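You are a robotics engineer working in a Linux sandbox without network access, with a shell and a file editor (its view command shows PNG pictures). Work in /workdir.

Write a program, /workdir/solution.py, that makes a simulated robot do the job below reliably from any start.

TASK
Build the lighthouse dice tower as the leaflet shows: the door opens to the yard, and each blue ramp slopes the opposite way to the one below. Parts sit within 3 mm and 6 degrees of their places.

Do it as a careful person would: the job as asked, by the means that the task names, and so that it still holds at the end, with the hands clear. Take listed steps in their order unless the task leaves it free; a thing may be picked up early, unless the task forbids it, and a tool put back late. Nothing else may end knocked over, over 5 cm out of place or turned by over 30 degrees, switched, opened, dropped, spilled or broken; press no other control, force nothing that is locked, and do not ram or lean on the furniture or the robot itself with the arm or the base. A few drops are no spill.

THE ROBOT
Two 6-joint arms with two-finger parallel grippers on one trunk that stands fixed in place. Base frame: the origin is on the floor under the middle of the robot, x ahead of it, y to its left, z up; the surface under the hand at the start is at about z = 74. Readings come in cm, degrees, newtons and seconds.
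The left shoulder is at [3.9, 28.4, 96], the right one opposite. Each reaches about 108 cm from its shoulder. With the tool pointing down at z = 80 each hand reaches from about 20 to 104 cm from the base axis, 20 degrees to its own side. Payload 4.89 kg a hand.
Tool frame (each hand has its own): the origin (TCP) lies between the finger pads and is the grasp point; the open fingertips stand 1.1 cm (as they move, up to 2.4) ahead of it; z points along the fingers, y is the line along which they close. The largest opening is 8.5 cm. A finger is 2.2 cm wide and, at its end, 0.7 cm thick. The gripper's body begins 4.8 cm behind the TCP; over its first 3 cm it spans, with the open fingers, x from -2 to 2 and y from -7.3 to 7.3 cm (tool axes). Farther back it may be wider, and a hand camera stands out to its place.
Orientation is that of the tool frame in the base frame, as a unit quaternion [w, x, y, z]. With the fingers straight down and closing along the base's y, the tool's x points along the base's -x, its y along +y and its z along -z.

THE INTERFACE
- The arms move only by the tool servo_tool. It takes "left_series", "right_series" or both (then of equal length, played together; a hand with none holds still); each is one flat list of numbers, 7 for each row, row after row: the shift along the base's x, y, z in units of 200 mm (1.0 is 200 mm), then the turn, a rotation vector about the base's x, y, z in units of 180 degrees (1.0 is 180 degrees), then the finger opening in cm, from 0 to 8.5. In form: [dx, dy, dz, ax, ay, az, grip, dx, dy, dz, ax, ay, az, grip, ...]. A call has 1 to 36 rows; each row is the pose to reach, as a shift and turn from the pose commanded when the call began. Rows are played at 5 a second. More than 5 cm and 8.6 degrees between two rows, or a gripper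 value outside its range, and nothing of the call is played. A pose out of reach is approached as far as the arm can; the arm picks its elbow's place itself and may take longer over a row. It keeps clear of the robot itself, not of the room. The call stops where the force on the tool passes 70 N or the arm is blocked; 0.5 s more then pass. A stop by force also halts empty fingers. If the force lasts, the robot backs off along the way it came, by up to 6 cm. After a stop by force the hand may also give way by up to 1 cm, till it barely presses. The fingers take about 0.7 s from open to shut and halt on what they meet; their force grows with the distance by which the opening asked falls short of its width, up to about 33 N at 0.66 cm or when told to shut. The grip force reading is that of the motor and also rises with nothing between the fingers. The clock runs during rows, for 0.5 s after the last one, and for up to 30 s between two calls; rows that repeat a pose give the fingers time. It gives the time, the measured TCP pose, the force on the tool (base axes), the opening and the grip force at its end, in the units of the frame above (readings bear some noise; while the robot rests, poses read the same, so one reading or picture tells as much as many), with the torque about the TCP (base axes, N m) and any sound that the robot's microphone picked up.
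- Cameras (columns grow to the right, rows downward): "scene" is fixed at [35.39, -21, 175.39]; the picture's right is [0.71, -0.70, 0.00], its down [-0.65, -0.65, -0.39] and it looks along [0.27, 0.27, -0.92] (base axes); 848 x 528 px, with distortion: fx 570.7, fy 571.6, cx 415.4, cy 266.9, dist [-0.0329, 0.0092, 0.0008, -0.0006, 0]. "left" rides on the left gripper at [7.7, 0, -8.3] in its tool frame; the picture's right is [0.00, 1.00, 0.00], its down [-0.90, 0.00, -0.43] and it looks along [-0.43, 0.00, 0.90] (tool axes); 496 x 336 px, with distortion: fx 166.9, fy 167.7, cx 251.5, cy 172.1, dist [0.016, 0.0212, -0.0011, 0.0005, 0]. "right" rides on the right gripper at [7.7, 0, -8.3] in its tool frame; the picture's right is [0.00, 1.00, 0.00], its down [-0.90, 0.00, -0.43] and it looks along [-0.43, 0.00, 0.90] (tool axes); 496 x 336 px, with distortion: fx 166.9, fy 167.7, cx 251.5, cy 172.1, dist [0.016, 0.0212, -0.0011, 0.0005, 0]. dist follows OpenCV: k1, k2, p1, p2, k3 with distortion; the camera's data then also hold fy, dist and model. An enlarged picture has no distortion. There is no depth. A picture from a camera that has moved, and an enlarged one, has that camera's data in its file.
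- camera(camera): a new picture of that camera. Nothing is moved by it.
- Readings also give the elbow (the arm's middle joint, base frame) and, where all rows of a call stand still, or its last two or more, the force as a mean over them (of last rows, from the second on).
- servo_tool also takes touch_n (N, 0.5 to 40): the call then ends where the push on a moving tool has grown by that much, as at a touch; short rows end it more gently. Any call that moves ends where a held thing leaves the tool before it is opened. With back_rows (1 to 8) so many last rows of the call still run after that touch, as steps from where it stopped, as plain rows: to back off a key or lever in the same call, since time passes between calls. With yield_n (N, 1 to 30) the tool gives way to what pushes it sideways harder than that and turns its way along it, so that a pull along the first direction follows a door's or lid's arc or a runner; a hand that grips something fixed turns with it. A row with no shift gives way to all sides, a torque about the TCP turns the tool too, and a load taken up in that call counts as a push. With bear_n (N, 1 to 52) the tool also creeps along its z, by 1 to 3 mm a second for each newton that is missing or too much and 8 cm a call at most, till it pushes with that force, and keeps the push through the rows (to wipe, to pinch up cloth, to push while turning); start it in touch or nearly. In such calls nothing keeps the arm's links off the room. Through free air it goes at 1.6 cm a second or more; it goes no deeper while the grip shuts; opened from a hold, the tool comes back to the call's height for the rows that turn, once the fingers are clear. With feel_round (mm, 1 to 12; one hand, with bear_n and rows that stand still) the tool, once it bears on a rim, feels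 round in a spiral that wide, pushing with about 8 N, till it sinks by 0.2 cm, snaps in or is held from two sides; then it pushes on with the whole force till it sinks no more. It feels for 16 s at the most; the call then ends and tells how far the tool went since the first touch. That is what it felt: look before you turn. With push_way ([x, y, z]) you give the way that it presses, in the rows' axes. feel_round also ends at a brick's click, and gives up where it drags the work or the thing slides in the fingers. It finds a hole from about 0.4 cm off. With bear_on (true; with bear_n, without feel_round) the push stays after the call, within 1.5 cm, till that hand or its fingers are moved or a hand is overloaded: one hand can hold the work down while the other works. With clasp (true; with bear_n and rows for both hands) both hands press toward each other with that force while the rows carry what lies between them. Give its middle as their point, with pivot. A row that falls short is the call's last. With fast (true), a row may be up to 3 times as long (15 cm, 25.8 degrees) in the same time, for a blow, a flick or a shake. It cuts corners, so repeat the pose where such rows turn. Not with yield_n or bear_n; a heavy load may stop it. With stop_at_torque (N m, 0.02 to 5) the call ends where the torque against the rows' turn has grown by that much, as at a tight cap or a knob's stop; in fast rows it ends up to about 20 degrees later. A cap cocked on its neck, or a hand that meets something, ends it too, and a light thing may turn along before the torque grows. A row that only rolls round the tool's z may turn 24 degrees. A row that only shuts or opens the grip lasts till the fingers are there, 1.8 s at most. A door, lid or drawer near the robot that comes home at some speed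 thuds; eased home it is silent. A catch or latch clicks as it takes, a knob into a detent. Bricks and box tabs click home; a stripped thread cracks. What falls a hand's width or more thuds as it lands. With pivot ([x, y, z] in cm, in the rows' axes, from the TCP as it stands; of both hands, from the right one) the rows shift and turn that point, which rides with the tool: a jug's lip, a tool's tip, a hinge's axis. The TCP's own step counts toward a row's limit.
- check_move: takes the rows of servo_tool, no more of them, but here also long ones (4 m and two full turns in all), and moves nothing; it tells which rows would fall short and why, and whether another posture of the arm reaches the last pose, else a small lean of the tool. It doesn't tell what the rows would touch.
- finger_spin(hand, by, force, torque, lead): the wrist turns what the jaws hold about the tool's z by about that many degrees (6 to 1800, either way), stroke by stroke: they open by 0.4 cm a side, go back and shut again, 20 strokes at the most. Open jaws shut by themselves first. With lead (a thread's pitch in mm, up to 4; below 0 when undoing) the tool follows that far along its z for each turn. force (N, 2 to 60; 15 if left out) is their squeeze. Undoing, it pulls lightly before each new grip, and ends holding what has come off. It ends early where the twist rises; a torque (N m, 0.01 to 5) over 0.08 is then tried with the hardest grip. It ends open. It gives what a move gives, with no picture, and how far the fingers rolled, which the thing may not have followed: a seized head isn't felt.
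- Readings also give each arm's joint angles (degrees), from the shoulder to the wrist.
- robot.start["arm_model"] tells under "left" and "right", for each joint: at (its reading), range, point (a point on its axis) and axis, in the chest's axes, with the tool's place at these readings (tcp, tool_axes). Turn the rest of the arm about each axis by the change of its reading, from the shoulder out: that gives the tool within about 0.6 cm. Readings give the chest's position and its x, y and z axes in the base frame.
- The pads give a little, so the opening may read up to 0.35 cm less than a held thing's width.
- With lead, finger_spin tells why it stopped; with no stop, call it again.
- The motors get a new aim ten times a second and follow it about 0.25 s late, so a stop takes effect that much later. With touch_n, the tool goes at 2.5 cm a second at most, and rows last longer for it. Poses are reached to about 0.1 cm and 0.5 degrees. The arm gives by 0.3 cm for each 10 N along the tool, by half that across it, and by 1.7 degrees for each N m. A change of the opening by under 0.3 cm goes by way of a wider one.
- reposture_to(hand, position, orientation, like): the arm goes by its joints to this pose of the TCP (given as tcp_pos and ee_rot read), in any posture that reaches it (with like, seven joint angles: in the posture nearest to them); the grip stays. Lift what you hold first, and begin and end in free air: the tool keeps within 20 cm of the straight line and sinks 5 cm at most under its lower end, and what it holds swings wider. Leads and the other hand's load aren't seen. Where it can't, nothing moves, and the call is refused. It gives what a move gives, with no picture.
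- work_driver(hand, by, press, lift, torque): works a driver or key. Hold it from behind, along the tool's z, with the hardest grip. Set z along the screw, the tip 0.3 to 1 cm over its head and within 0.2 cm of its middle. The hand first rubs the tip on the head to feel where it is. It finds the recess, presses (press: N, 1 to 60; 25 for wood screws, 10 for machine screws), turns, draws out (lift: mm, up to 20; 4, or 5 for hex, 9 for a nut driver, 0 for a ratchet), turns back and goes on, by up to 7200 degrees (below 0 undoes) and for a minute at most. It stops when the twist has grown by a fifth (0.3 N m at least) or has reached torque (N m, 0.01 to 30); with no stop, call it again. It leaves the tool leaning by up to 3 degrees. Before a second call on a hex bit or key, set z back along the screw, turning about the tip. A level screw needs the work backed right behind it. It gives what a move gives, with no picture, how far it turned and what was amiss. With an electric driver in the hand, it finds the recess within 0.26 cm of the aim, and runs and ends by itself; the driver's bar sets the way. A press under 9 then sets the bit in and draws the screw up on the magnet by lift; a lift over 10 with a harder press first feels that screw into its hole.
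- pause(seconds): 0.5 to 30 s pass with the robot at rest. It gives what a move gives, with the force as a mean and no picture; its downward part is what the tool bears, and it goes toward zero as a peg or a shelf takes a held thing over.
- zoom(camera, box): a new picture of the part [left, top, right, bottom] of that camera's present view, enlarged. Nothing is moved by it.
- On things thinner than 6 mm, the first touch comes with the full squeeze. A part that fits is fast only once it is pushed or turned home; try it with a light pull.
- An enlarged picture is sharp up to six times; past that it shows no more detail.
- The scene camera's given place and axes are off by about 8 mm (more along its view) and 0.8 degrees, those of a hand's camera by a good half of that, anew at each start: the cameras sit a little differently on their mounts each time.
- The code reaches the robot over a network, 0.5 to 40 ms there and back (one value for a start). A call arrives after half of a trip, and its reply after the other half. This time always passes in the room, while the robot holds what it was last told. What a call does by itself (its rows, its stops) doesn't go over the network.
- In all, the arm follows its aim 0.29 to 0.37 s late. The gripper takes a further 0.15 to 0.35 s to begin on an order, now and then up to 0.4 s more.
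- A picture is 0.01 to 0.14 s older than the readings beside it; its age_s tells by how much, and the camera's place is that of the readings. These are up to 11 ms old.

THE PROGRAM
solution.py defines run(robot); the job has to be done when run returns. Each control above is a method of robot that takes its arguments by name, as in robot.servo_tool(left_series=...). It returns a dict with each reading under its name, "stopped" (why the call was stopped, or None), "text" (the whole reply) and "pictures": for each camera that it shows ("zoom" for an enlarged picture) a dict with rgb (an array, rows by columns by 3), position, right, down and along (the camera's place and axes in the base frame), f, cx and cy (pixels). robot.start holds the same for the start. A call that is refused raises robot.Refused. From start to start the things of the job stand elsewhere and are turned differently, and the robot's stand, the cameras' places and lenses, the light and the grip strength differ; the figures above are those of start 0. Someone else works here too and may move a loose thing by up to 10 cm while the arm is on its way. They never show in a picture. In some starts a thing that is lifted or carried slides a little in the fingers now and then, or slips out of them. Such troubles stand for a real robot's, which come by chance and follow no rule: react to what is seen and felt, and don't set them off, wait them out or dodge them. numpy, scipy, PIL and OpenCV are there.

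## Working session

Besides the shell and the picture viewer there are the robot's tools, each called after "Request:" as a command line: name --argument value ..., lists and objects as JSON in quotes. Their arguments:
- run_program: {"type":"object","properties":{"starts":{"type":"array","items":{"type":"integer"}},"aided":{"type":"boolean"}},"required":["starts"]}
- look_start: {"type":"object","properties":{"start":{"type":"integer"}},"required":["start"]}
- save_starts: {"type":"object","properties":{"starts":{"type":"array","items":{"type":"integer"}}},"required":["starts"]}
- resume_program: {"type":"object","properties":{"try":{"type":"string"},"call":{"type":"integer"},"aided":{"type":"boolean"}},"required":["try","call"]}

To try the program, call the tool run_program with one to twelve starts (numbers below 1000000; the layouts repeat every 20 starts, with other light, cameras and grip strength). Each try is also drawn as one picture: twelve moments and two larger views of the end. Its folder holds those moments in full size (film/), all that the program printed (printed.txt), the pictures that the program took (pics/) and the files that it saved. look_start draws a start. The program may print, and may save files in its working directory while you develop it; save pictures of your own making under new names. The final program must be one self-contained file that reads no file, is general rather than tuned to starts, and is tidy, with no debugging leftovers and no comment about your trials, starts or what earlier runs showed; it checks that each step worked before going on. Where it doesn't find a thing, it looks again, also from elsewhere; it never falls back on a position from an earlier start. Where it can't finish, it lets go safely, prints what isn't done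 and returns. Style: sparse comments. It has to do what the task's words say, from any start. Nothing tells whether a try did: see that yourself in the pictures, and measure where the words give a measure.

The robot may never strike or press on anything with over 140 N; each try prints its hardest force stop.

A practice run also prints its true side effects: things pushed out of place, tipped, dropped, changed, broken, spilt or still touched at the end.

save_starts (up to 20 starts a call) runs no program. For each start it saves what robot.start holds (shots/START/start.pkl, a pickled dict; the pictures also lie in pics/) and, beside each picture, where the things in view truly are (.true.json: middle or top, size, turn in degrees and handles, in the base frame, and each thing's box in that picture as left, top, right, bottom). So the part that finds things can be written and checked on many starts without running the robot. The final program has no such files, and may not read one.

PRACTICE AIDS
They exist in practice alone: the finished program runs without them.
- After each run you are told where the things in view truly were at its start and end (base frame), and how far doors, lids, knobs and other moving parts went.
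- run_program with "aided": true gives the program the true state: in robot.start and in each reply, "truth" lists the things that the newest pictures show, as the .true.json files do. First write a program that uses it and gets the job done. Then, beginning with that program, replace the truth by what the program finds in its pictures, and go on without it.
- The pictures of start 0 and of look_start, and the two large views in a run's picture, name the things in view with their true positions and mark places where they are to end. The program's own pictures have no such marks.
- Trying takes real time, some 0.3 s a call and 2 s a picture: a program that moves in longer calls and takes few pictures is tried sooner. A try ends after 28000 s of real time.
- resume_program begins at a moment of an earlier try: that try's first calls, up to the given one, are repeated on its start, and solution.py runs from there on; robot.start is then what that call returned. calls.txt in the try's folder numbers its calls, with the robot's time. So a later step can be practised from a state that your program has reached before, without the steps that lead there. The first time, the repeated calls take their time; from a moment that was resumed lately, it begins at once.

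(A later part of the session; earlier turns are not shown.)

View /workdir/runs/002_start0/pics/004_zoom.png

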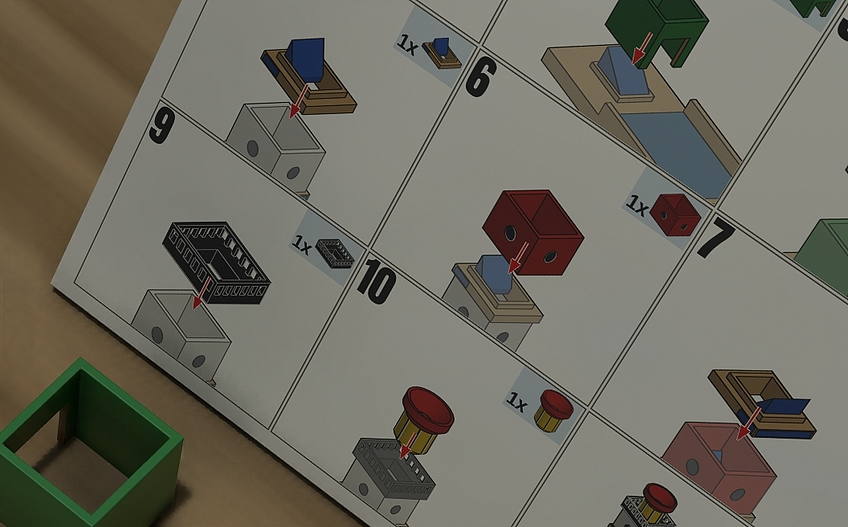

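View /workdir/runs/002_start0/pics/005_zoom.png

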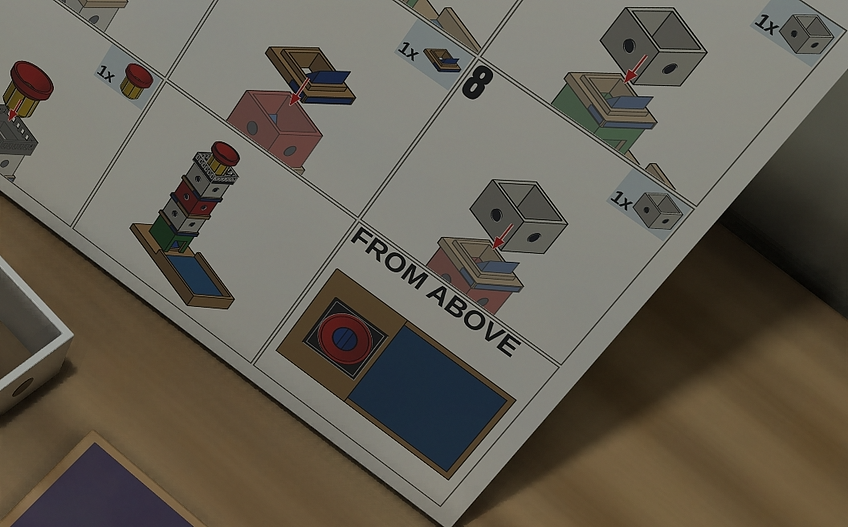

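View /workdir/runs/002_start0/pics/006_zoom.png

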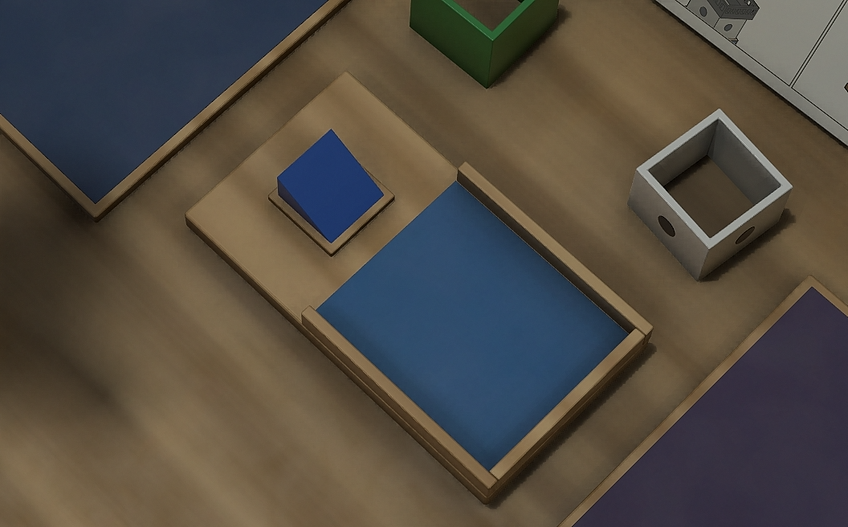

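View /workdir/runs/002_start0/pics/007_zoom.png

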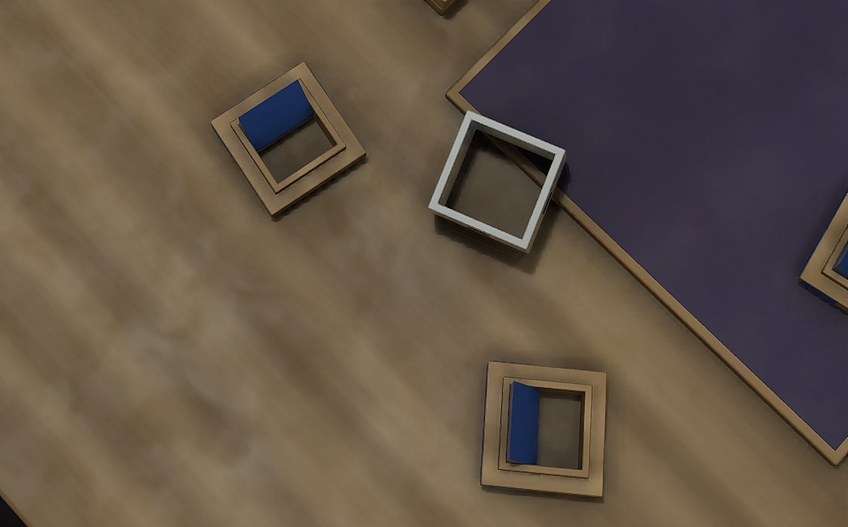

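View /workdir/runs/002_start0/pics/008_zoom.png

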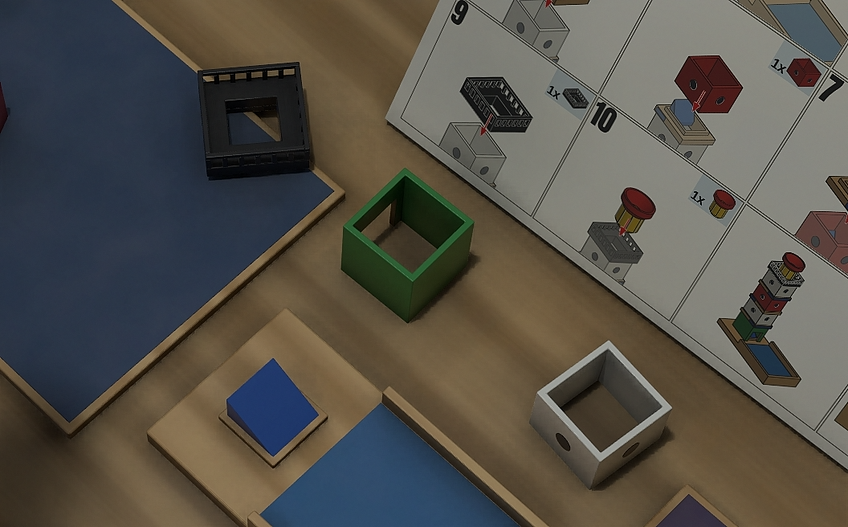

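View /workdir/runs/002_start0/film.png

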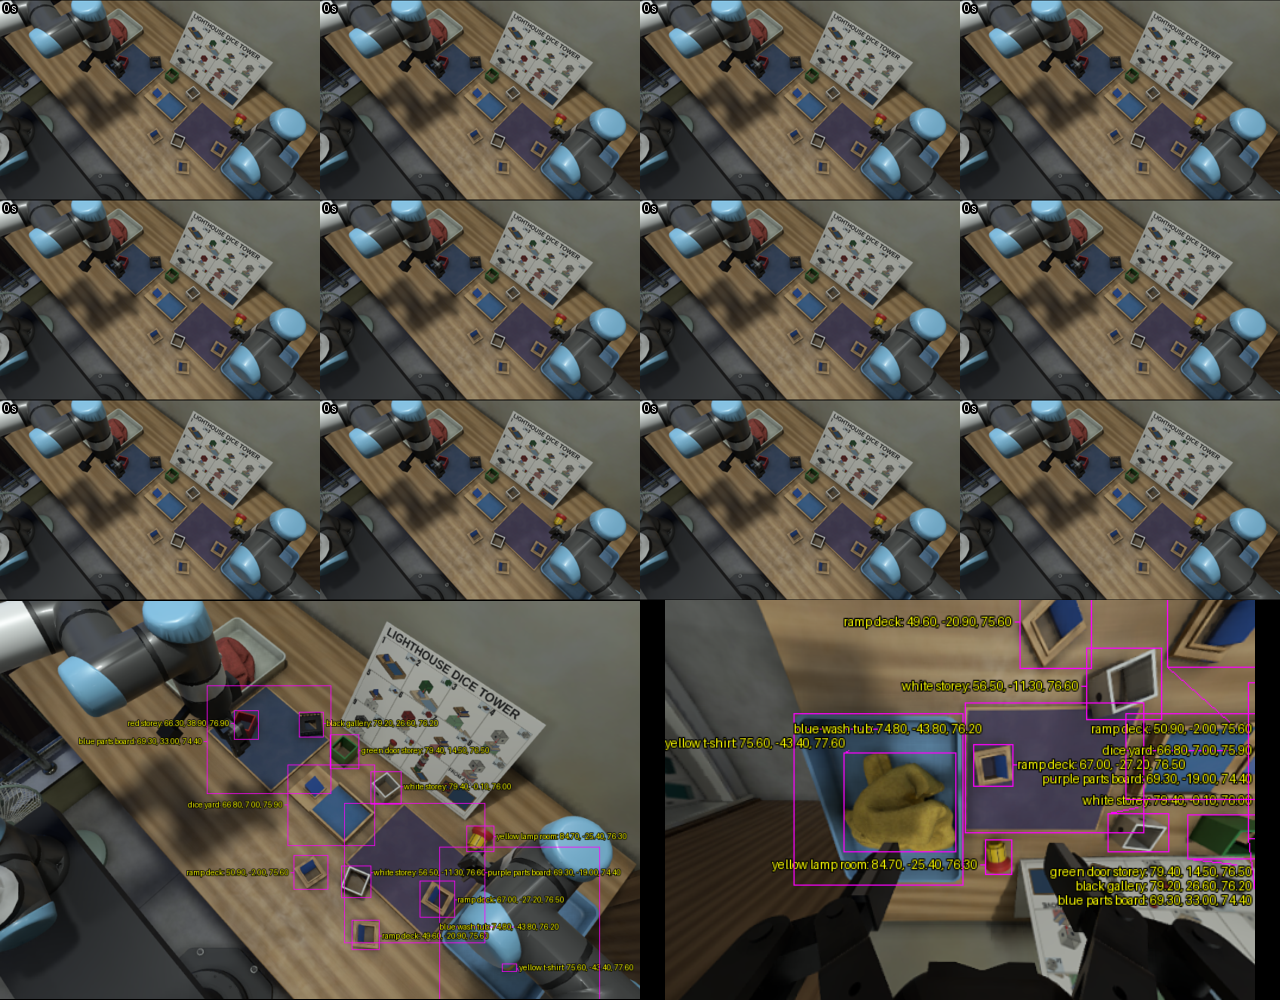

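```bash
cd /workdir; cat > survey.py <<'EOF'
import json,pickle,numpy as np
for s in range(20):
    d={}
    for c in ['scene','left','right']:
        for t in json.load(open(f'shots/{s}/pics/000_{c}.true.json'))['things']:
            d.setdefault((t['name'],tuple(t['centre'])),[t,[]])[1].append(c[0])
    st=pickle.load(open(f'shots/{s}/start.pkl','rb'))
    p=st['pictures']['scene']
    print('==',s,'L',st['left_tcp_pos'],'R',st['right_tcp_pos'],'chest',st['chest position'],'cam',p['position'],p['along'],p['f'],p['rgb'].shape, st['pictures']['left']['f'])
    for k,(t,c) in sorted(d.items()):
        print('   ',t['name'],t['centre'],t.get('size'),t.get('yaw'),'tilt',t.get('tilt'),t.get('foot_top_z'),''.join(c))
EOF
python3 survey.py
```

```text
== 0 L [51.85, 21.34, 108.26] R [66.18, -31.42, 99.78] chest [0.0, 0.0, 95.99] cam [ 35.39 -21.   175.39] [ 0.272   0.2737 -0.9226] 570.7 (528, 848, 3) 166.9
    black gallery [79.2, 26.6, 76.2] [6.0, 6.0, 2.6] 141.0 tilt 0 [74.9, 77.5] slr
    blue parts board [69.3, 33.0, 74.4] [26.0, 22.0, 0.9] -90.0 tilt 0 [74.0, 74.9] slr
    blue wash tub [74.8, -43.8, 76.2] [22.2, 30.0, 4.5] 90.0 tilt 0 [74.0, 78.5] slr
    dice yard [66.8, 7.0, 75.9] [20.0, 11.0, 3.9] -90.0 tilt 0 [74.0, 77.9] slr
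    green door storey [79.4, 14.5, 76.5] [5.2, 5.2, 5.0] 92.0 tilt 0 [74.0, 79.0] slr
    purple parts board [69.3, -19.0, 74.4] [26.0, 22.0, 0.9] -90.0 tilt 0 [74.0, 74.9] slr
    ramp deck [49.6, -20.9, 75.6] [5.8, 5.8, 3.3] -50.0 tilt 0 [74.0, 77.3] slr
    ramp deck [50.9, -2.0, 75.6] [5.8, 5.8, 3.3] -101.0 tilt 0 [74.0, 77.3] slr
    ramp deck [67.0, -27.2, 76.5] [5.8, 5.8, 3.3] -79.0 tilt 0 [74.9, 78.2] slr
    red storey [66.3, 38.9, 76.9] [5.2, 5.2, 4.0] -153.0 tilt 0 [74.9, 78.9] slr
    white storey [56.5, -11.3, 76.6] [5.2, 5.2, 4.0] 22.0 tilt 11 [74.0, 79.2] slr
    white storey [79.4, -0.1, 76.0] [5.2, 5.2, 4.0] -97.0 tilt 0 [74.0, 78.0] slr
    yellow lamp room [84.7, -25.4, 76.3] [5.2, 5.2, 5.2] -80.0 tilt 79 [72.9, 79.6] slr
    yellow t-shirt [75.6, -43.4, 77.6] None None tilt None None slr
== 1 L [59.16, 39.06, 107.43] R [67.2, -23.49, 104.96] chest [0.02, -0.01, 96.02] cam [ 34.25 -11.7  174.54] [ 0.1826  0.2158 -0.9592] 489.4 (528, 848, 3) 166.9
    black gallery [64.2, 29.4, 76.2] [6.0, 6.0, 2.6] 14.0 tilt 0 [74.9, 77.5] slr
    blue parts board [59.3, 38.0, 74.4] [26.0, 22.0, 0.9] -90.0 tilt 0 [74.0, 74.9] slr
    blue wash tub [64.8, -38.8, 76.2] [22.2, 30.0, 4.5] 90.0 tilt 0 [74.0, 78.5] slr
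    dice yard [56.8, 12.0, 75.9] [20.0, 11.0, 3.9] -90.0 tilt 0 [74.0, 77.9] slr
    green door storey [51.4, -15.9, 77.4] [5.2, 5.2, 5.0] 121.0 tilt 0 [74.9, 79.9] slr
    purple parts board [59.3, -14.0, 74.4] [26.0, 22.0, 0.9] -90.0 tilt 0 [74.0, 74.9] slr
    ramp deck [43.3, -8.1, 75.6] [5.8, 5.8, 3.3] -3.0 tilt 0 [74.0, 77.3] slr
    ramp deck [75.2, -15.7, 75.6] [5.8, 5.8, 3.3] -104.0 tilt 0 [74.0, 77.3] slr
    ramp deck [75.3, 38.6, 75.6] [5.8, 5.8, 3.3] -178.0 tilt 0 [74.0, 77.3] slr
    red storey [49.5, 34.1, 76.9] [5.2, 5.2, 4.0] -86.0 tilt 0 [74.9, 78.9] slr
    red t-shirt [64.0, 62.4, 77.6] None None tilt None None slr
    white storey [64.8, -3.0, 76.9] [5.2, 5.2, 4.0] -84.0 tilt 0 [74.9, 78.9] slr
    white storey [69.5, 17.0, 76.0] [5.2, 5.2, 4.0] 75.0 tilt 0 [74.0, 78.0] slr
    white wash tub [64.8, 62.8, 76.2] [22.2, 30.0, 4.5] 90.0 tilt 0 [74.0, 78.5] slr
    yellow lamp room [67.7, 6.3, 76.6] [5.2, 5.2, 5.2] -152.0 tilt 0 [74.0, 79.2] slr
    yellow t-shirt [65.6, -38.4, 77.6] None None tilt None None slr
== 2 L [66.96, 27.57, 103.81] R [52.47, -19.61, 107.78] chest [-0.01, 0.0, 96.01] cam [ 15.05  84.32 127.77] [ 0.3923 -0.795  -0.4628] 654.9 (528, 848, 3) 166.9
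    black gallery [68.5, 5.7, 75.3] [6.0, 6.0, 2.6] 2.0 tilt 0 [74.0, 76.6] slr
    blue parts board [59.3, 33.0, 74.4] [26.0, 22.0, 0.9] -90.0 tilt 0 [74.0, 74.9] slr
    dice yard [56.8, 7.0, 75.9] [20.0, 11.0, 3.9] -90.0 tilt 0 [74.0, 77.9] slr
    green door storey [53.5, -7.8, 77.4] [5.2, 5.2, 5.0] -105.0 tilt 0 [74.9, 79.9] slr
    lighthouse leaflet [84.7, 11.0, 87.3] [42.0, 19.3, 26.5] -89.0 tilt 0 [74.0, 100.5] slr
    purple parts board [59.3, -19.0, 74.4] [26.0, 22.0, 0.9] -90.0 tilt 0 [74.0, 74.9] slr
    ramp deck [43.3, 1.9, 75.6] [5.8, 5.8, 3.3] 108.0 tilt 0 [74.0, 77.3] slr
    ramp deck [46.1, -24.1, 76.1] [5.8, 5.8, 3.3] -165.0 tilt 12 [73.8, 78.5] slr
    ramp deck [51.1, 41.0, 76.5] [5.8, 5.8, 3.3] 67.0 tilt 0 [74.9, 78.2] slr
    red storey [62.6, 29.9, 76.9] [5.2, 5.2, 4.0] -168.0 tilt 0 [74.9, 78.9] slr
    red t-shirt [64.0, 57.4, 77.6] None None tilt None None slr
    white storey [50.4, 25.6, 76.9] [5.2, 5.2, 4.0] 180.0 tilt 0 [74.9, 78.9] slr
    white storey [54.8, -18.0, 76.9] [5.2, 5.2, 4.0] 174.0 tilt 0 [74.9, 78.9] slr
    white wash tub [64.8, 57.8, 76.2] [22.2, 30.0, 4.5] 90.0 tilt 0 [74.0, 78.5] slr
    yellow lamp room [84.0, -24.0, 76.6] [5.2, 5.2, 5.2] -165.0 tilt 0 [74.0, 79.2] slr
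    yellow t-shirt [65.6, -43.4, 77.6] None None tilt None None slr
== 3 L [70.33, 37.85, 99.81] R [61.67, -12.29, 106.0] chest [-0.0, 0.01, 96.0] cam [ 32.23  17.14 175.4 ] [ 0.3063 -0.0822 -0.9484] 573.7 (528, 848, 3) 166.9
    black gallery [70.1, 23.9, 76.2] [6.0, 6.0, 2.6] 105.0 tilt 0 [74.9, 77.5] slr
    blue parts board [66.8, 27.4, 74.4] [26.0, 22.0, 0.9] -88.0 tilt 0 [74.0, 74.9] slr
    dice yard [66.8, 2.0, 75.9] [20.0, 11.0, 3.9] -90.0 tilt 0 [74.0, 77.9] slr
    green door storey [53.0, 9.1, 76.5] [5.2, 5.2, 5.0] 162.0 tilt 0 [74.0, 79.0] slr
    purple parts board [69.4, -23.4, 74.4] [26.0, 22.0, 0.9] -93.0 tilt 0 [74.0, 74.9] slr
    ramp deck [50.3, -22.5, 75.6] [5.8, 5.8, 3.3] 42.0 tilt 0 [74.0, 77.3] slr
    ramp deck [52.9, -6.3, 75.6] [5.8, 5.8, 3.3] 12.0 tilt 0 [74.0, 77.3] slr
    ramp deck [62.3, -31.1, 76.5] [5.8, 5.8, 3.3] -35.0 tilt 0 [74.9, 78.2] slr
    red storey [59.9, 28.6, 76.9] [5.2, 5.2, 4.0] 73.0 tilt 0 [74.9, 78.9] slr
    red t-shirt [74.0, 52.4, 77.6] None None tilt None None slr
    white storey [76.8, 34.9, 76.9] [5.2, 5.2, 4.0] 125.0 tilt 0 [74.9, 78.9] slr
    white storey [83.4, -24.8, 76.5] [5.2, 5.2, 4.0] 13.0 tilt 11 [74.0, 78.9] slr
    white wash tub [74.8, 52.8, 76.2] [22.2, 30.0, 4.5] 90.0 tilt 0 [74.0, 78.5] slr
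    yellow lamp room [80.1, 6.8, 76.6] [5.2, 5.2, 5.2] -130.0 tilt 0 [74.0, 79.2] slr
== 4 L [65.3, 20.31, 99.94] R [59.07, -28.77, 104.4] chest [0.0, -0.01, 96.0] cam [ 23.57  -5.23 177.02] [ 0.3199  0.0422 -0.9465] 660.2 (528, 848, 3) 166.9
    black gallery [77.6, 36.1, 75.8] [6.0, 6.0, 2.6] -80.0 tilt 14 [73.8, 77.7] slr
    blue parts board [64.3, 28.0, 74.4] [26.0, 22.0, 0.9] -90.0 tilt 0 [74.0, 74.9] slr
    blue wash tub [69.8, -48.8, 76.2] [22.2, 30.0, 4.5] 90.0 tilt 0 [74.0, 78.5] slr
    dice yard [61.8, 2.0, 75.9] [20.0, 11.0, 3.9] -90.0 tilt 0 [74.0, 77.9] slr
    green door storey [53.8, -13.9, 77.4] [5.2, 5.2, 5.0] -109.0 tilt 0 [74.9, 79.9] slr
    lighthouse leaflet [89.7, 7.0, 87.3] [42.0, 19.3, 26.5] -87.0 tilt 0 [74.0, 100.5] slr
    purple parts board [64.3, -24.0, 74.4] [26.0, 22.0, 0.9] -90.0 tilt 0 [74.0, 74.9] slr
    ramp deck [60.8, -22.3, 76.5] [5.8, 5.8, 3.3] 110.0 tilt 0 [74.9, 78.2] slr
    ramp deck [73.1, 3.0, 75.6] [5.8, 5.8, 3.3] 158.0 tilt 0 [74.0, 77.3] slr
    ramp deck [75.9, -29.9, 76.4] [5.8, 5.8, 3.3] -110.0 tilt 20 [73.6, 79.3] slr
    red storey [62.2, 27.3, 76.9] [5.2, 5.2, 4.0] 104.0 tilt 0 [74.9, 78.9] slr
    red t-shirt [69.0, 52.4, 77.6] None None tilt None None slr
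    white storey [54.2, -30.2, 76.9] [5.2, 5.2, 4.0] -4.0 tilt 0 [74.9, 78.9] slr
    white storey [70.3, 19.8, 76.9] [5.2, 5.2, 4.0] 177.0 tilt 0 [74.9, 78.9] slr
    yellow lamp room [72.0, -16.3, 77.5] [5.2, 5.2, 5.2] -56.0 tilt 0 [74.9, 80.1] slr
    yellow t-shirt [70.6, -48.4, 77.6] None None tilt None None slr
== 5 L [59.71, 45.19, 102.91] R [54.8, -11.8, 101.03] chest [0.0, -0.01, 95.99] cam [ 31.81  22.42 180.71] [ 0.2111 -0.0878 -0.9735] 653.1 (528, 848, 3) 166.9
    black gallery [69.3, 36.1, 76.2] [6.0, 6.0, 2.6] 65.0 tilt 0 [74.9, 77.5] slr
    blue parts board [59.3, 38.0, 74.4] [26.0, 22.0, 0.9] -90.0 tilt 0 [74.0, 74.9] slr
    blue wash tub [64.8, -38.8, 76.2] [22.2, 30.0, 4.5] 90.0 tilt 0 [74.0, 78.5] slr
    dice yard [56.8, 12.0, 75.9] [20.0, 11.0, 3.9] -90.0 tilt 0 [74.0, 77.9] slr
    green door storey [43.7, 6.3, 76.5] [5.2, 5.2, 5.0] 113.0 tilt 0 [74.0, 79.0] slr
    purple parts board [56.3, -13.8, 74.4] [26.0, 22.0, 0.9] -90.0 tilt 0 [74.0, 74.9] slr
    ramp deck [43.2, 24.0, 75.6] [5.8, 5.8, 3.3] -12.0 tilt 0 [74.0, 77.3] slr
    ramp deck [47.0, -13.8, 76.5] [5.8, 5.8, 3.3] 153.0 tilt 0 [74.9, 78.2] slr
    ramp deck [67.1, -19.6, 76.5] [5.8, 5.8, 3.3] 136.0 tilt 0 [74.9, 78.2] slr
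    red storey [57.3, 37.5, 76.9] [5.2, 5.2, 4.0] -105.0 tilt 0 [74.9, 78.9] slr
    red t-shirt [64.0, 62.4, 77.6] None None tilt None None slr
    white storey [56.8, -12.8, 76.9] [5.2, 5.2, 4.0] 149.0 tilt 0 [74.9, 78.9] slr
    white storey [60.9, 47.1, 76.9] [5.2, 5.2, 4.0] 88.0 tilt 0 [74.9, 78.9] slr
    white wash tub [64.8, 62.8, 76.2] [22.2, 30.0, 4.5] 90.0 tilt 0 [74.0, 78.5] slr
    yellow lamp room [69.0, 6.1, 76.6] [5.2, 5.2, 5.2] 175.0 tilt 0 [74.0, 79.2] slr
    yellow t-shirt [65.6, -38.4, 77.6] None None tilt None None slr
== 6 L [62.84, 29.82, 100.16] R [58.23, -30.91, 102.65] chest [0.01, 0.01, 96.0] cam [ 32.44   1.47 185.02] [ 0.1676  0.0168 -0.9857] 552.0 (528, 848, 3) 166.9
    black gallery [73.4, 1.4, 75.3] [6.0, 6.0, 2.6] -143.0 tilt 0 [74.0, 76.6] slr
    blue parts board [64.3, 28.0, 74.4] [26.0, 22.0, 0.9] -90.0 tilt 0 [74.0, 74.9] slr
    blue wash tub [69.8, -48.8, 76.2] [22.2, 30.0, 4.5] 90.0 tilt 0 [74.0, 78.5] slr
    dice yard [61.8, 2.0, 75.9] [20.0, 11.0, 3.9] -90.0 tilt 0 [74.0, 77.9] slr
    green door storey [59.3, -12.6, 77.4] [5.2, 5.2, 5.0] 168.0 tilt 0 [74.9, 79.9] slr
    purple parts board [64.3, -24.0, 74.4] [26.0, 22.0, 0.9] -90.0 tilt 0 [74.0, 74.9] slr
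    ramp deck [46.3, -10.3, 75.6] [5.8, 5.8, 3.3] 27.0 tilt 0 [74.0, 77.3] slr
    ramp deck [62.8, -29.7, 76.5] [5.8, 5.8, 3.3] 131.0 tilt 0 [74.9, 78.2] slr
    ramp deck [77.9, 34.1, 76.1] [5.8, 5.8, 3.3] -22.0 tilt 10 [73.8, 78.4] slr
    red storey [61.5, 32.7, 76.9] [5.2, 5.2, 4.0] 143.0 tilt 0 [74.9, 78.9] slr
    red t-shirt [69.0, 52.4, 77.6] None None tilt None None slr
    white storey [44.3, -30.4, 76.0] [5.2, 5.2, 4.0] 164.0 tilt 0 [74.0, 78.0] slr
    white storey [51.4, 34.6, 76.5] [5.2, 5.2, 4.0] 9.0 tilt 11 [74.0, 79.1] slr
    white wash tub [69.8, 52.8, 76.2] [22.2, 30.0, 4.5] 90.0 tilt 0 [74.0, 78.5] slr
    yellow lamp room [78.7, -33.2, 76.3] [5.2, 5.2, 5.2] 93.0 tilt 79 [72.9, 79.6] slr
    yellow t-shirt [70.6, -48.4, 77.6] None None tilt None None slr
== 7 L [61.58, 25.14, 103.33] R [60.03, -22.11, 101.55] chest [-0.01, 0.0, 96.0] cam [ 30.71  -8.58 176.51] [ 0.318   0.1904 -0.9288] 655.3 (528, 848, 3) 166.9
    black gallery [69.1, 39.3, 76.2] [6.0, 6.0, 2.6] 141.0 tilt 0 [74.9, 77.5] slr
    blue parts board [68.3, 37.0, 74.4] [26.0, 22.0, 0.9] -91.0 tilt 0 [74.0, 74.9] slr
    blue wash tub [74.8, -38.8, 76.2] [22.2, 30.0, 4.5] 90.0 tilt 0 [74.0, 78.5] slr
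    dice yard [66.8, 12.0, 75.9] [20.0, 11.0, 3.9] -90.0 tilt 0 [74.0, 77.9] slr
    green door storey [60.9, -6.4, 77.4] [5.2, 5.2, 5.0] 178.0 tilt 0 [74.9, 79.9] slr
    lighthouse leaflet [94.7, 12.1, 87.3] [42.0, 19.3, 26.5] -91.0 tilt 0 [74.0, 100.5] slr
    purple parts board [69.3, -14.0, 74.4] [26.0, 22.0, 0.9] -90.0 tilt 0 [74.0, 74.9] slr
    ramp deck [44.7, 40.5, 75.6] [5.8, 5.8, 3.3] 78.0 tilt 0 [74.0, 77.3] slr
    ramp deck [55.5, -15.9, 76.1] [5.8, 5.8, 3.3] -112.0 tilt 13 [73.8, 78.4] slr
    ramp deck [78.1, -20.5, 76.5] [5.8, 5.8, 3.3] -12.0 tilt 0 [74.9, 78.2] slr
    red storey [77.6, 15.1, 76.0] [5.2, 5.2, 4.0] 171.0 tilt 0 [74.0, 78.0] slr
    white storey [50.9, 11.8, 76.0] [5.2, 5.2, 4.0] -171.0 tilt 0 [74.0, 78.0] slr
    white storey [67.6, -17.3, 76.9] [5.2, 5.2, 4.0] 158.0 tilt 0 [74.9, 78.9] slr
    yellow lamp room [76.4, -3.1, 77.5] [5.2, 5.2, 5.2] -143.0 tilt 0 [74.9, 80.1] slr
    yellow t-shirt [75.6, -38.4, 77.6] None None tilt None None slr
== 8 L [52.24, 20.35, 106.88] R [52.14, -20.55, 107.74] chest [-0.0, -0.01, 96.0] cam [ 24.64 -13.75 210.52] [ 0.2542  0.0919 -0.9628] 692.0 (528, 848, 3) 166.9
    black gallery [73.8, 21.3, 76.2] [6.0, 6.0, 2.6] 95.0 tilt 0 [74.9, 77.5] slr
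    blue parts board [64.3, 23.0, 74.4] [26.0, 22.0, 0.9] -90.0 tilt 0 [74.0, 74.9] slr
    dice yard [61.8, -3.0, 75.9] [20.0, 11.0, 3.9] -90.0 tilt 0 [74.0, 77.9] slr
    green door storey [66.0, -38.1, 77.4] [5.2, 5.2, 5.0] 0.0 tilt 0 [74.9, 79.9] slr
    purple parts board [64.3, -29.0, 74.4] [26.0, 22.0, 0.9] -90.0 tilt 0 [74.0, 74.9] slr
    ramp deck [41.8, -33.1, 75.6] [5.8, 5.8, 3.3] -4.0 tilt 0 [74.0, 77.3] slr
    ramp deck [47.7, -16.1, 75.6] [5.8, 5.8, 3.3] 162.0 tilt 0 [74.0, 77.3] slr
    ramp deck [82.4, -29.6, 75.6] [5.8, 5.8, 3.3] -87.0 tilt 0 [74.0, 77.3] slr
    red storey [53.5, 28.6, 76.9] [5.2, 5.2, 4.0] 61.0 tilt 0 [74.9, 78.9] slr
    red t-shirt [69.0, 47.4, 77.6] None None tilt None None slr
    white storey [64.5, 30.4, 76.9] [5.2, 5.2, 4.0] 103.0 tilt 0 [74.9, 78.9] slr
    white storey [67.8, -18.6, 76.9] [5.2, 5.2, 4.0] 29.0 tilt 0 [74.9, 78.9] slr
    yellow lamp room [74.1, 3.8, 76.6] [5.2, 5.2, 5.2] -75.0 tilt 0 [74.0, 79.2] slr
== 9 L [66.4, 23.69, 100.61] R [57.09, -28.2, 105.59] chest [0.0, -0.02, 96.0] cam [ 26.95   5.95 177.15] [ 0.209  -0.0294 -0.9775] 576.9 (528, 848, 3) 166.9
    black gallery [73.5, 29.6, 75.5] [6.0, 6.0, 2.6] 137.0 tilt 4 [73.9, 77.1] slr
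    blue parts board [59.3, 28.0, 74.4] [26.0, 22.0, 0.9] -90.0 tilt 0 [74.0, 74.9] slr
    blue wash tub [64.8, -48.8, 76.2] [22.2, 30.0, 4.5] 90.0 tilt 0 [74.0, 78.5] slr
    dice yard [56.8, 2.0, 75.9] [20.0, 11.0, 3.9] -90.0 tilt 0 [74.0, 77.9] slr
    green door storey [67.7, -2.5, 76.5] [5.2, 5.2, 5.0] -66.0 tilt 0 [74.0, 79.0] slr
    lighthouse leaflet [85.2, -1.4, 87.3] [42.0, 19.3, 26.5] -93.0 tilt 0 [74.0, 100.5] slr
    purple parts board [59.3, -24.0, 74.4] [26.0, 22.0, 0.9] -90.0 tilt 0 [74.0, 74.9] slr
    ramp deck [43.7, -23.1, 75.6] [5.8, 5.8, 3.3] 131.0 tilt 0 [74.0, 77.3] slr
    ramp deck [67.9, -31.2, 76.5] [5.8, 5.8, 3.3] 153.0 tilt 0 [74.9, 78.2] slr
    ramp deck [68.6, 9.2, 75.6] [5.8, 5.8, 3.3] -32.0 tilt 0 [74.0, 77.3] slr
    red storey [45.7, 24.4, 76.5] [5.2, 5.2, 4.0] 128.0 tilt 9 [74.0, 79.0] slr
    red t-shirt [64.0, 52.4, 77.6] None None tilt None None slr
    white storey [57.3, -16.0, 76.9] [5.2, 5.2, 4.0] -132.0 tilt 0 [74.9, 78.9] slr
    white storey [66.3, 20.0, 76.9] [5.2, 5.2, 4.0] -169.0 tilt 0 [74.9, 78.9] slr
    yellow lamp room [68.0, -18.6, 77.5] [5.2, 5.2, 5.2] -26.0 tilt 0 [74.9, 80.1] slr
    yellow t-shirt [65.6, -48.4, 77.6] None None tilt None None slr
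== 10 L [63.66, 19.97, 105.77] R [67.49, -28.94, 107.12] chest [-0.01, -0.01, 95.99] cam [ 39.57  -3.04 181.54] [ 0.1214  0.0312 -0.9921] 534.3 (528, 848, 3) 166.9
    black gallery [72.9, 32.0, 76.2] [6.0, 6.0, 2.6] 81.0 tilt 0 [74.9, 77.5] slr
    blue parts board [64.3, 28.0, 74.4] [26.0, 22.0, 0.9] -90.0 tilt 0 [74.0, 74.9] slr
    blue wash tub [69.8, -48.8, 76.2] [22.2, 30.0, 4.5] 90.0 tilt 0 [74.0, 78.5] slr
    dice yard [61.8, 2.0, 75.9] [20.0, 11.0, 3.9] -90.0 tilt 0 [74.0, 77.9] slr
    green door storey [51.0, -32.8, 77.0] [5.2, 5.2, 5.0] -115.0 tilt 10 [74.0, 80.1] slr
    lighthouse leaflet [92.3, 0.3, 87.3] [42.0, 19.3, 26.5] -89.0 tilt 0 [74.0, 100.5] slr
    purple parts board [64.3, -24.0, 74.4] [26.0, 22.0, 0.9] -90.0 tilt 0 [74.0, 74.9] slr
    ramp deck [43.4, 26.4, 75.6] [5.8, 5.8, 3.3] -14.0 tilt 0 [74.0, 77.3] slr
    ramp deck [76.8, -2.3, 75.6] [5.8, 5.8, 3.3] -2.0 tilt 0 [74.0, 77.3] slr
    ramp deck [82.7, -28.4, 75.6] [5.8, 5.8, 3.3] 65.0 tilt 0 [74.0, 77.3] slr
    red storey [59.7, 18.3, 76.9] [5.2, 5.2, 4.0] 96.0 tilt 0 [74.9, 78.9] slr
    red t-shirt [69.0, 52.4, 77.6] None None tilt None None slr
    white storey [58.4, 30.6, 76.9] [5.2, 5.2, 4.0] -43.0 tilt 0 [74.9, 78.9] slr
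    white storey [60.7, -24.6, 76.9] [5.2, 5.2, 4.0] -116.0 tilt 0 [74.9, 78.9] slr
    yellow lamp room [47.3, -11.5, 76.6] [5.2, 5.2, 5.2] -93.0 tilt 0 [74.0, 79.2] slr
    yellow t-shirt [70.6, -48.4, 77.6] None None tilt None None slr
== 11 L [54.6, 25.6, 101.86] R [63.07, -31.29, 106.62] chest [0.01, -0.01, 96.02] cam [ 40.27  -7.35 182.99] [ 0.2089  0.0234 -0.9777] 552.2 (528, 848, 3) 166.9
    black gallery [77.8, 17.1, 75.8] [6.0, 6.0, 2.6] -96.0 tilt 13 [73.8, 77.8] slr
    blue parts board [68.1, 31.9, 74.4] [26.0, 22.0, 0.9] -89.0 tilt 0 [74.0, 74.9] slr
    blue wash tub [74.8, -43.8, 76.2] [22.2, 30.0, 4.5] 90.0 tilt 0 [74.0, 78.5] slr
    dice yard [66.8, 7.0, 75.9] [20.0, 11.0, 3.9] -90.0 tilt 0 [74.0, 77.9] slr
    green door storey [66.0, -25.1, 77.4] [5.2, 5.2, 5.0] -144.0 tilt 0 [74.9, 79.9] slr
    purple parts board [69.3, -19.0, 74.4] [26.0, 22.0, 0.9] -90.0 tilt 0 [74.0, 74.9] slr
    ramp deck [50.8, -11.8, 75.6] [5.8, 5.8, 3.3] -49.0 tilt 0 [74.0, 77.3] slr
    ramp deck [62.7, 26.9, 76.5] [5.8, 5.8, 3.3] 114.0 tilt 0 [74.9, 78.2] slr
    ramp deck [90.2, -22.3, 75.6] [5.8, 5.8, 3.3] 112.0 tilt 0 [74.0, 77.3] slr
    red storey [78.2, 26.5, 76.9] [5.2, 5.2, 4.0] 84.0 tilt 0 [74.9, 78.9] slr
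    red t-shirt [74.0, 57.4, 77.6] None None tilt None None slr
    white storey [55.4, -29.6, 76.4] [5.2, 5.2, 4.0] -7.0 tilt 11 [74.0, 78.9] slr
    white storey [79.9, 39.2, 76.7] [5.2, 5.2, 4.0] -120.0 tilt 13 [74.0, 79.5] slr
    yellow lamp room [77.9, -2.5, 76.6] [5.2, 5.2, 5.2] -16.0 tilt 0 [74.0, 79.2] slr
    yellow t-shirt [75.6, -43.4, 77.6] None None tilt None None slr
== 12 L [54.59, 12.74, 101.83] R [49.75, -35.17, 100.89] chest [0.0, -0.01, 96.01] cam [ 29.04 -12.7  183.56] [ 0.1915  0.0505 -0.9802] 544.9 (528, 848, 3) 166.9
    black gallery [69.1, 14.9, 76.2] [6.0, 6.0, 2.6] 166.0 tilt 0 [74.9, 77.5] slr
    blue parts board [59.3, 18.0, 74.4] [26.0, 22.0, 0.9] -90.0 tilt 0 [74.0, 74.9] slr
    blue wash tub [64.8, -58.8, 76.2] [22.2, 30.0, 4.5] 90.0 tilt 0 [74.0, 78.5] slr
    dice yard [56.8, -8.0, 75.9] [20.0, 11.0, 3.9] -90.0 tilt 0 [74.0, 77.9] slr
    green door storey [74.1, -34.4, 77.0] [5.2, 5.2, 5.0] 136.0 tilt 9 [74.0, 80.0] slr
    lighthouse leaflet [85.2, -5.8, 87.3] [42.0, 19.3, 26.5] -93.0 tilt 0 [74.0, 100.5] slr
    purple parts board [60.5, -33.3, 74.4] [26.0, 22.0, 0.9] -91.0 tilt 0 [74.0, 74.9] slr
    ramp deck [46.3, -2.3, 75.6] [5.8, 5.8, 3.3] -95.0 tilt 0 [74.0, 77.3] slr
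    ramp deck [65.9, -38.4, 76.5] [5.8, 5.8, 3.3] -91.0 tilt 0 [74.9, 78.2] slr
    ramp deck [67.7, -6.5, 75.6] [5.8, 5.8, 3.3] -17.0 tilt 0 [74.0, 77.3] slr
    red storey [33.5, 10.1, 76.0] [5.2, 5.2, 4.0] 103.0 tilt 0 [74.0, 78.0] slr
    red t-shirt [64.0, 42.4, 77.6] None None tilt None None slr
    white storey [33.9, -32.7, 76.0] [5.2, 5.2, 4.0] 77.0 tilt 0 [74.0, 78.0] slr
    white storey [56.4, 22.4, 76.9] [5.2, 5.2, 4.0] -52.0 tilt 0 [74.9, 78.9] slr
    yellow lamp room [41.7, -12.3, 76.6] [5.2, 5.2, 5.2] 178.0 tilt 0 [74.0, 79.2] slr
    yellow t-shirt [65.6, -58.4, 77.6] None None tilt None None slr
== 13 L [54.44, 38.02, 103.66] R [54.77, -11.97, 100.97] chest [0.0, -0.02, 96.01] cam [ 25.16   2.27 212.72] [ 0.2316  0.0853 -0.9691] 670.2 (528, 848, 3) 166.9
    black gallery [73.1, 32.9, 76.2] [6.0, 6.0, 2.6] -144.0 tilt 0 [74.9, 77.5] slr
    blue parts board [74.3, 38.0, 74.4] [26.0, 22.0, 0.9] -90.0 tilt 0 [74.0, 74.9] slr
    blue wash tub [79.8, -38.8, 76.2] [22.2, 30.0, 4.5] 90.0 tilt 0 [74.0, 78.5] slr
    dice yard [71.8, 12.0, 75.9] [20.0, 11.0, 3.9] -90.0 tilt 0 [74.0, 77.9] slr
    green door storey [84.9, 14.4, 76.5] [5.2, 5.2, 5.0] -133.0 tilt 0 [74.0, 79.0] slr
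    purple parts board [74.3, -14.0, 74.4] [26.0, 22.0, 0.9] -90.0 tilt 0 [74.0, 74.9] slr
    ramp deck [59.4, 13.3, 75.6] [5.8, 5.8, 3.3] 172.0 tilt 0 [74.0, 77.3] slr
    ramp deck [63.5, 27.8, 76.5] [5.8, 5.8, 3.3] -146.0 tilt 0 [74.9, 78.2] slr
    ramp deck [77.2, -14.7, 76.5] [5.8, 5.8, 3.3] -47.0 tilt 0 [74.9, 78.2] slr
    red storey [65.4, 41.8, 76.9] [5.2, 5.2, 4.0] 10.0 tilt 0 [74.9, 78.9] slr
    red t-shirt [79.0, 62.4, 77.6] None None tilt None None slr
    white storey [52.7, -19.8, 76.0] [5.2, 5.2, 4.0] 69.0 tilt 0 [74.0, 78.0] slr
    white storey [76.8, 46.7, 76.9] [5.2, 5.2, 4.0] 37.0 tilt 0 [74.9, 78.9] slr
    yellow lamp room [77.1, -4.9, 77.5] [5.2, 5.2, 5.2] 167.0 tilt 0 [74.9, 80.1] slr
    yellow t-shirt [80.6, -38.4, 77.6] None None tilt None None slr
== 14 L [52.51, 28.9, 103.6] R [52.93, -18.47, 106.18] chest [0.0, 0.0, 96.01] cam [ 22.48   1.86 179.57] [ 0.2356  0.0345 -0.9712] 523.8 (528, 848, 3) 166.9
    black gallery [62.0, 22.9, 76.2] [6.0, 6.0, 2.6] 95.0 tilt 0 [74.9, 77.5] slr
    blue parts board [59.3, 33.0, 74.4] [26.0, 22.0, 0.9] -90.0 tilt 0 [74.0, 74.9] slr
    blue wash tub [64.8, -43.8, 76.2] [22.2, 30.0, 4.5] 90.0 tilt 0 [74.0, 78.5] slr
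    dice yard [56.8, 7.0, 75.9] [20.0, 11.0, 3.9] -90.0 tilt 0 [74.0, 77.9] slr
    green door storey [45.3, -11.5, 77.0] [5.2, 5.2, 5.0] 137.0 tilt 8 [74.0, 80.0] slr
    lighthouse leaflet [85.3, 13.1, 87.3] [42.0, 19.3, 26.5] -88.0 tilt 0 [74.0, 100.5] slr
    purple parts board [59.3, -19.0, 74.4] [26.0, 22.0, 0.9] -90.0 tilt 0 [74.0, 74.9] slr
    ramp deck [67.3, -9.5, 76.5] [5.8, 5.8, 3.3] 93.0 tilt 0 [74.9, 78.2] slr
    ramp deck [68.0, -27.3, 76.5] [5.8, 5.8, 3.3] 6.0 tilt 0 [74.9, 78.2] slr
    ramp deck [69.4, 1.0, 75.6] [5.8, 5.8, 3.3] 159.0 tilt 0 [74.0, 77.3] slr
    red storey [62.6, 37.3, 76.9] [5.2, 5.2, 4.0] -173.0 tilt 0 [74.9, 78.9] slr
    red t-shirt [64.0, 57.4, 77.6] None None tilt None None slr
    white storey [40.7, -25.3, 76.0] [5.2, 5.2, 4.0] -100.0 tilt 0 [74.0, 78.0] slr
    white storey [71.3, 37.2, 76.7] [5.2, 5.2, 4.0] 92.0 tilt 17 [74.0, 79.4] slr
    yellow lamp room [63.7, -18.2, 77.5] [5.2, 5.2, 5.2] 19.0 tilt 0 [74.9, 80.1] slr
    yellow t-shirt [65.6, -43.4, 77.6] None None tilt None None slr
== 15 L [61.33, 25.82, 99.54] R [51.21, -22.81, 107.56] chest [0.01, -0.0, 95.97] cam [ 28.92  -0.91 175.87] [ 0.2631  0.0365 -0.9641] 622.5 (528, 848, 3) 166.9
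    black gallery [74.0, -2.7, 75.3] [6.0, 6.0, 2.6] -31.0 tilt 0 [74.0, 76.6] slr
    blue parts board [64.3, 28.0, 74.4] [26.0, 22.0, 0.9] -90.0 tilt 0 [74.0, 74.9] slr
    dice yard [61.8, 2.0, 75.9] [20.0, 11.0, 3.9] -90.0 tilt 0 [74.0, 77.9] slr
    green door storey [50.5, -2.7, 76.5] [5.2, 5.2, 5.0] 46.0 tilt 0 [74.0, 79.0] slr
    lighthouse leaflet [90.7, -2.1, 87.3] [42.0, 19.3, 26.5] -89.0 tilt 0 [74.0, 100.5] slr
    purple parts board [64.3, -24.0, 74.4] [26.0, 22.0, 0.9] -90.0 tilt 0 [74.0, 74.9] slr
    ramp deck [40.9, -26.5, 75.6] [5.8, 5.8, 3.3] -64.0 tilt 0 [74.0, 77.3] slr
    ramp deck [45.5, 28.4, 75.6] [5.8, 5.8, 3.3] -123.0 tilt 0 [74.0, 77.3] slr
    ramp deck [72.7, -25.6, 76.5] [5.8, 5.8, 3.3] -169.0 tilt 0 [74.9, 78.2] slr
    red storey [61.0, 31.0, 76.9] [5.2, 5.2, 4.0] 94.0 tilt 0 [74.9, 78.9] slr
    red t-shirt [69.0, 52.4, 77.6] None None tilt None None slr
    white storey [58.8, -32.8, 76.9] [5.2, 5.2, 4.0] -90.0 tilt 0 [74.9, 78.9] slr
    white storey [70.7, 37.2, 76.9] [5.2, 5.2, 4.0] 82.0 tilt 0 [74.9, 78.9] slr
    white wash tub [69.8, 52.8, 76.2] [22.2, 30.0, 4.5] 90.0 tilt 0 [74.0, 78.5] slr
    yellow lamp room [74.2, -16.1, 77.5] [5.2, 5.2, 5.2] 74.0 tilt 0 [74.9, 80.1] slr
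    yellow t-shirt [70.6, -48.4, 77.6] None None tilt None None slr
== 16 L [61.94, 30.44, 101.01] R [51.89, -21.14, 107.15] chest [0.0, 0.0, 96.0] cam [ 36.63   2.43 180.56] [ 0.1931 -0.0488 -0.98  ] 628.6 (528, 848, 3) 166.9
    black gallery [49.0, 16.9, 75.3] [6.0, 6.0, 2.6] -136.0 tilt 0 [74.0, 76.6] slr
    blue parts board [64.3, 28.0, 74.4] [26.0, 22.0, 0.9] -90.0 tilt 0 [74.0, 74.9] slr
    dice yard [61.8, 2.0, 75.9] [20.0, 11.0, 3.9] -90.0 tilt 0 [74.0, 77.9] slr
    green door storey [56.2, -31.8, 77.4] [5.2, 5.2, 5.0] -142.0 tilt 0 [74.9, 79.9] slr
    purple parts board [64.3, -24.0, 74.4] [26.0, 22.0, 0.9] -90.0 tilt 0 [74.0, 74.9] slr
    ramp deck [48.0, 6.3, 75.6] [5.8, 5.8, 3.3] 128.0 tilt 0 [74.0, 77.3] slr
    ramp deck [58.8, -24.0, 76.5] [5.8, 5.8, 3.3] -90.0 tilt 0 [74.9, 78.2] slr
    ramp deck [70.6, -31.8, 76.5] [5.8, 5.8, 3.3] 66.0 tilt 0 [74.9, 78.2] slr
    red storey [61.0, 34.0, 76.9] [5.2, 5.2, 4.0] -23.0 tilt 0 [74.9, 78.9] slr
    red t-shirt [69.0, 52.4, 77.6] None None tilt None None slr
    white storey [47.7, -16.0, 76.0] [5.2, 5.2, 4.0] 0.0 tilt 0 [74.0, 78.0] slr
    white storey [76.0, 29.7, 76.8] [5.2, 5.2, 4.0] 99.0 tilt 17 [74.0, 79.6] slr
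    white wash tub [69.8, 52.8, 76.2] [22.2, 30.0, 4.5] 90.0 tilt 0 [74.0, 78.5] slr
    yellow lamp room [65.2, -14.5, 77.5] [5.2, 5.2, 5.2] -40.0 tilt 0 [74.9, 80.1] slr
    yellow t-shirt [70.6, -48.4, 77.6] None None tilt None None slr
== 17 L [64.37, 21.02, 105.27] R [52.26, -20.17, 108.57] chest [-0.0, -0.01, 96.01] cam [ 47.43 -16.59 178.75] [ 0.2463  0.1905 -0.9503] 649.5 (528, 848, 3) 166.9
    black gallery [82.2, 8.6, 75.9] [6.0, 6.0, 2.6] -170.0 tilt 15 [73.7, 78.0] slr
    blue parts board [74.3, 23.0, 74.4] [26.0, 22.0, 0.9] -90.0 tilt 0 [74.0, 74.9] slr
    dice yard [71.8, -3.0, 75.9] [20.0, 11.0, 3.9] -90.0 tilt 0 [74.0, 77.9] slr
    green door storey [82.8, -6.4, 76.5] [5.2, 5.2, 5.0] -90.0 tilt 0 [74.0, 79.0] slr
    purple parts board [74.3, -29.0, 74.4] [26.0, 22.0, 0.9] -90.0 tilt 0 [74.0, 74.9] slr
    ramp deck [79.6, -19.2, 76.5] [5.8, 5.8, 3.3] -128.0 tilt 0 [74.9, 78.2] slr
    ramp deck [94.5, 27.5, 75.6] [5.8, 5.8, 3.3] -49.0 tilt 0 [74.0, 77.3] slr
    ramp deck [98.0, -32.5, 75.6] [5.8, 5.8, 3.3] 5.0 tilt 0 [74.0, 77.3] slr
    red storey [66.8, 26.8, 76.9] [5.2, 5.2, 4.0] -15.0 tilt 0 [74.9, 78.9] slr
    red t-shirt [79.0, 47.4, 77.6] None None tilt None None slr
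    white storey [68.8, -37.8, 76.9] [5.2, 5.2, 4.0] -90.0 tilt 0 [74.9, 78.9] slr
    white storey [78.5, 29.3, 76.9] [5.2, 5.2, 4.0] 61.0 tilt 0 [74.9, 78.9] slr
    white wash tub [79.8, 47.8, 76.2] [22.2, 30.0, 4.5] 90.0 tilt 0 [74.0, 78.5] slr
    yellow lamp room [67.2, -18.0, 77.5] [5.2, 5.2, 5.2] 77.0 tilt 0 [74.9, 80.1] slr
== 18 L [58.84, 43.22, 107.89] R [55.65, -6.83, 108.86] chest [0.02, -0.01, 96.01] cam [ 22.74 -60.12 151.43] [ 0.36    0.5641 -0.7431] 692.0 (528, 848, 3) 166.9
    black gallery [61.9, 22.9, 76.2] [6.0, 6.0, 2.6] -113.0 tilt 0 [74.9, 77.5] slr
    blue parts board [59.3, 28.0, 74.4] [26.0, 22.0, 0.9] -90.0 tilt 0 [74.0, 74.9] slr
    dice yard [56.8, 2.0, 75.9] [20.0, 11.0, 3.9] -90.0 tilt 0 [74.0, 77.9] slr
    green door storey [50.5, 17.1, 77.4] [5.2, 5.2, 5.0] -162.0 tilt 0 [74.9, 79.9] slr
    lighthouse leaflet [85.8, -11.9, 87.3] [42.0, 19.3, 26.5] -90.0 tilt 0 [74.0, 100.5] slr
    purple parts board [59.3, -24.0, 74.4] [26.0, 22.0, 0.9] -90.0 tilt 0 [74.0, 74.9] slr
    ramp deck [41.2, -21.7, 75.6] [5.8, 5.8, 3.3] -106.0 tilt 0 [74.0, 77.3] slr
    ramp deck [46.9, 9.2, 75.6] [5.8, 5.8, 3.3] -178.0 tilt 0 [74.0, 77.3] slr
    ramp deck [53.5, -14.0, 76.5] [5.8, 5.8, 3.3] 147.0 tilt 0 [74.9, 78.2] slr
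    red storey [54.6, 33.8, 76.9] [5.2, 5.2, 4.0] 118.0 tilt 0 [74.9, 78.9] slr
    red t-shirt [64.0, 52.4, 77.6] None None tilt None None slr
    white storey [39.3, 27.0, 76.0] [5.2, 5.2, 4.0] 68.0 tilt 0 [74.0, 78.0] slr
    white storey [54.9, -24.7, 76.9] [5.2, 5.2, 4.0] 126.0 tilt 0 [74.9, 78.9] slr
    white wash tub [64.8, 52.8, 76.2] [22.2, 30.0, 4.5] 90.0 tilt 0 [74.0, 78.5] slr
    yellow lamp room [70.2, 10.6, 76.6] [5.2, 5.2, 5.2] 4.0 tilt 0 [74.0, 79.2] slr
== 19 L [67.13, 26.7, 107.55] R [60.61, -30.51, 105.3] chest [-0.02, -0.01, 96.01] cam [ 23.74 -13.93 173.01] [ 0.305   0.1571 -0.9393] 534.9 (528, 848, 3) 166.9
    black gallery [67.1, 22.3, 76.2] [6.0, 6.0, 2.6] -62.0 tilt 0 [74.9, 77.5] slr
    blue parts board [69.3, 28.0, 74.4] [26.0, 22.0, 0.9] -90.0 tilt 0 [74.0, 74.9] slr
    blue wash tub [74.8, -48.8, 76.2] [22.2, 30.0, 4.5] 90.0 tilt 0 [74.0, 78.5] slr
    dice yard [66.8, 2.0, 75.9] [20.0, 11.0, 3.9] -90.0 tilt 0 [74.0, 77.9] slr
    green door storey [49.9, -17.4, 76.5] [5.2, 5.2, 5.0] -79.0 tilt 0 [74.0, 79.0] slr
    purple parts board [69.3, -24.0, 74.4] [26.0, 22.0, 0.9] -90.0 tilt 0 [74.0, 74.9] slr
    ramp deck [54.0, -28.0, 75.6] [5.8, 5.8, 3.3] -65.0 tilt 0 [74.0, 77.3] slr
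    ramp deck [78.4, 2.0, 75.6] [5.8, 5.8, 3.3] -61.0 tilt 0 [74.0, 77.3] slr
    ramp deck [78.6, -9.5, 76.2] [5.8, 5.8, 3.3] 148.0 tilt 13 [73.7, 78.8] slr
    red storey [47.8, 17.7, 76.0] [5.2, 5.2, 4.0] -142.0 tilt 0 [74.0, 78.0] slr
    red t-shirt [74.0, 52.4, 77.6] None None tilt None None slr
    white storey [51.1, -1.5, 76.0] [5.2, 5.2, 4.0] -21.0 tilt 0 [74.0, 78.0] slr
    white storey [60.0, 32.5, 76.9] [5.2, 5.2, 4.0] 24.0 tilt 0 [74.9, 78.9] slr
    white wash tub [74.8, 52.8, 76.2] [22.2, 30.0, 4.5] 90.0 tilt 0 [74.0, 78.5] slr
    yellow lamp room [72.4, -32.1, 77.5] [5.2, 5.2, 5.2] 104.0 tilt 0 [74.9, 80.1] slr
    yellow t-shirt [75.6, -48.4, 77.6] None None tilt None None slr
```

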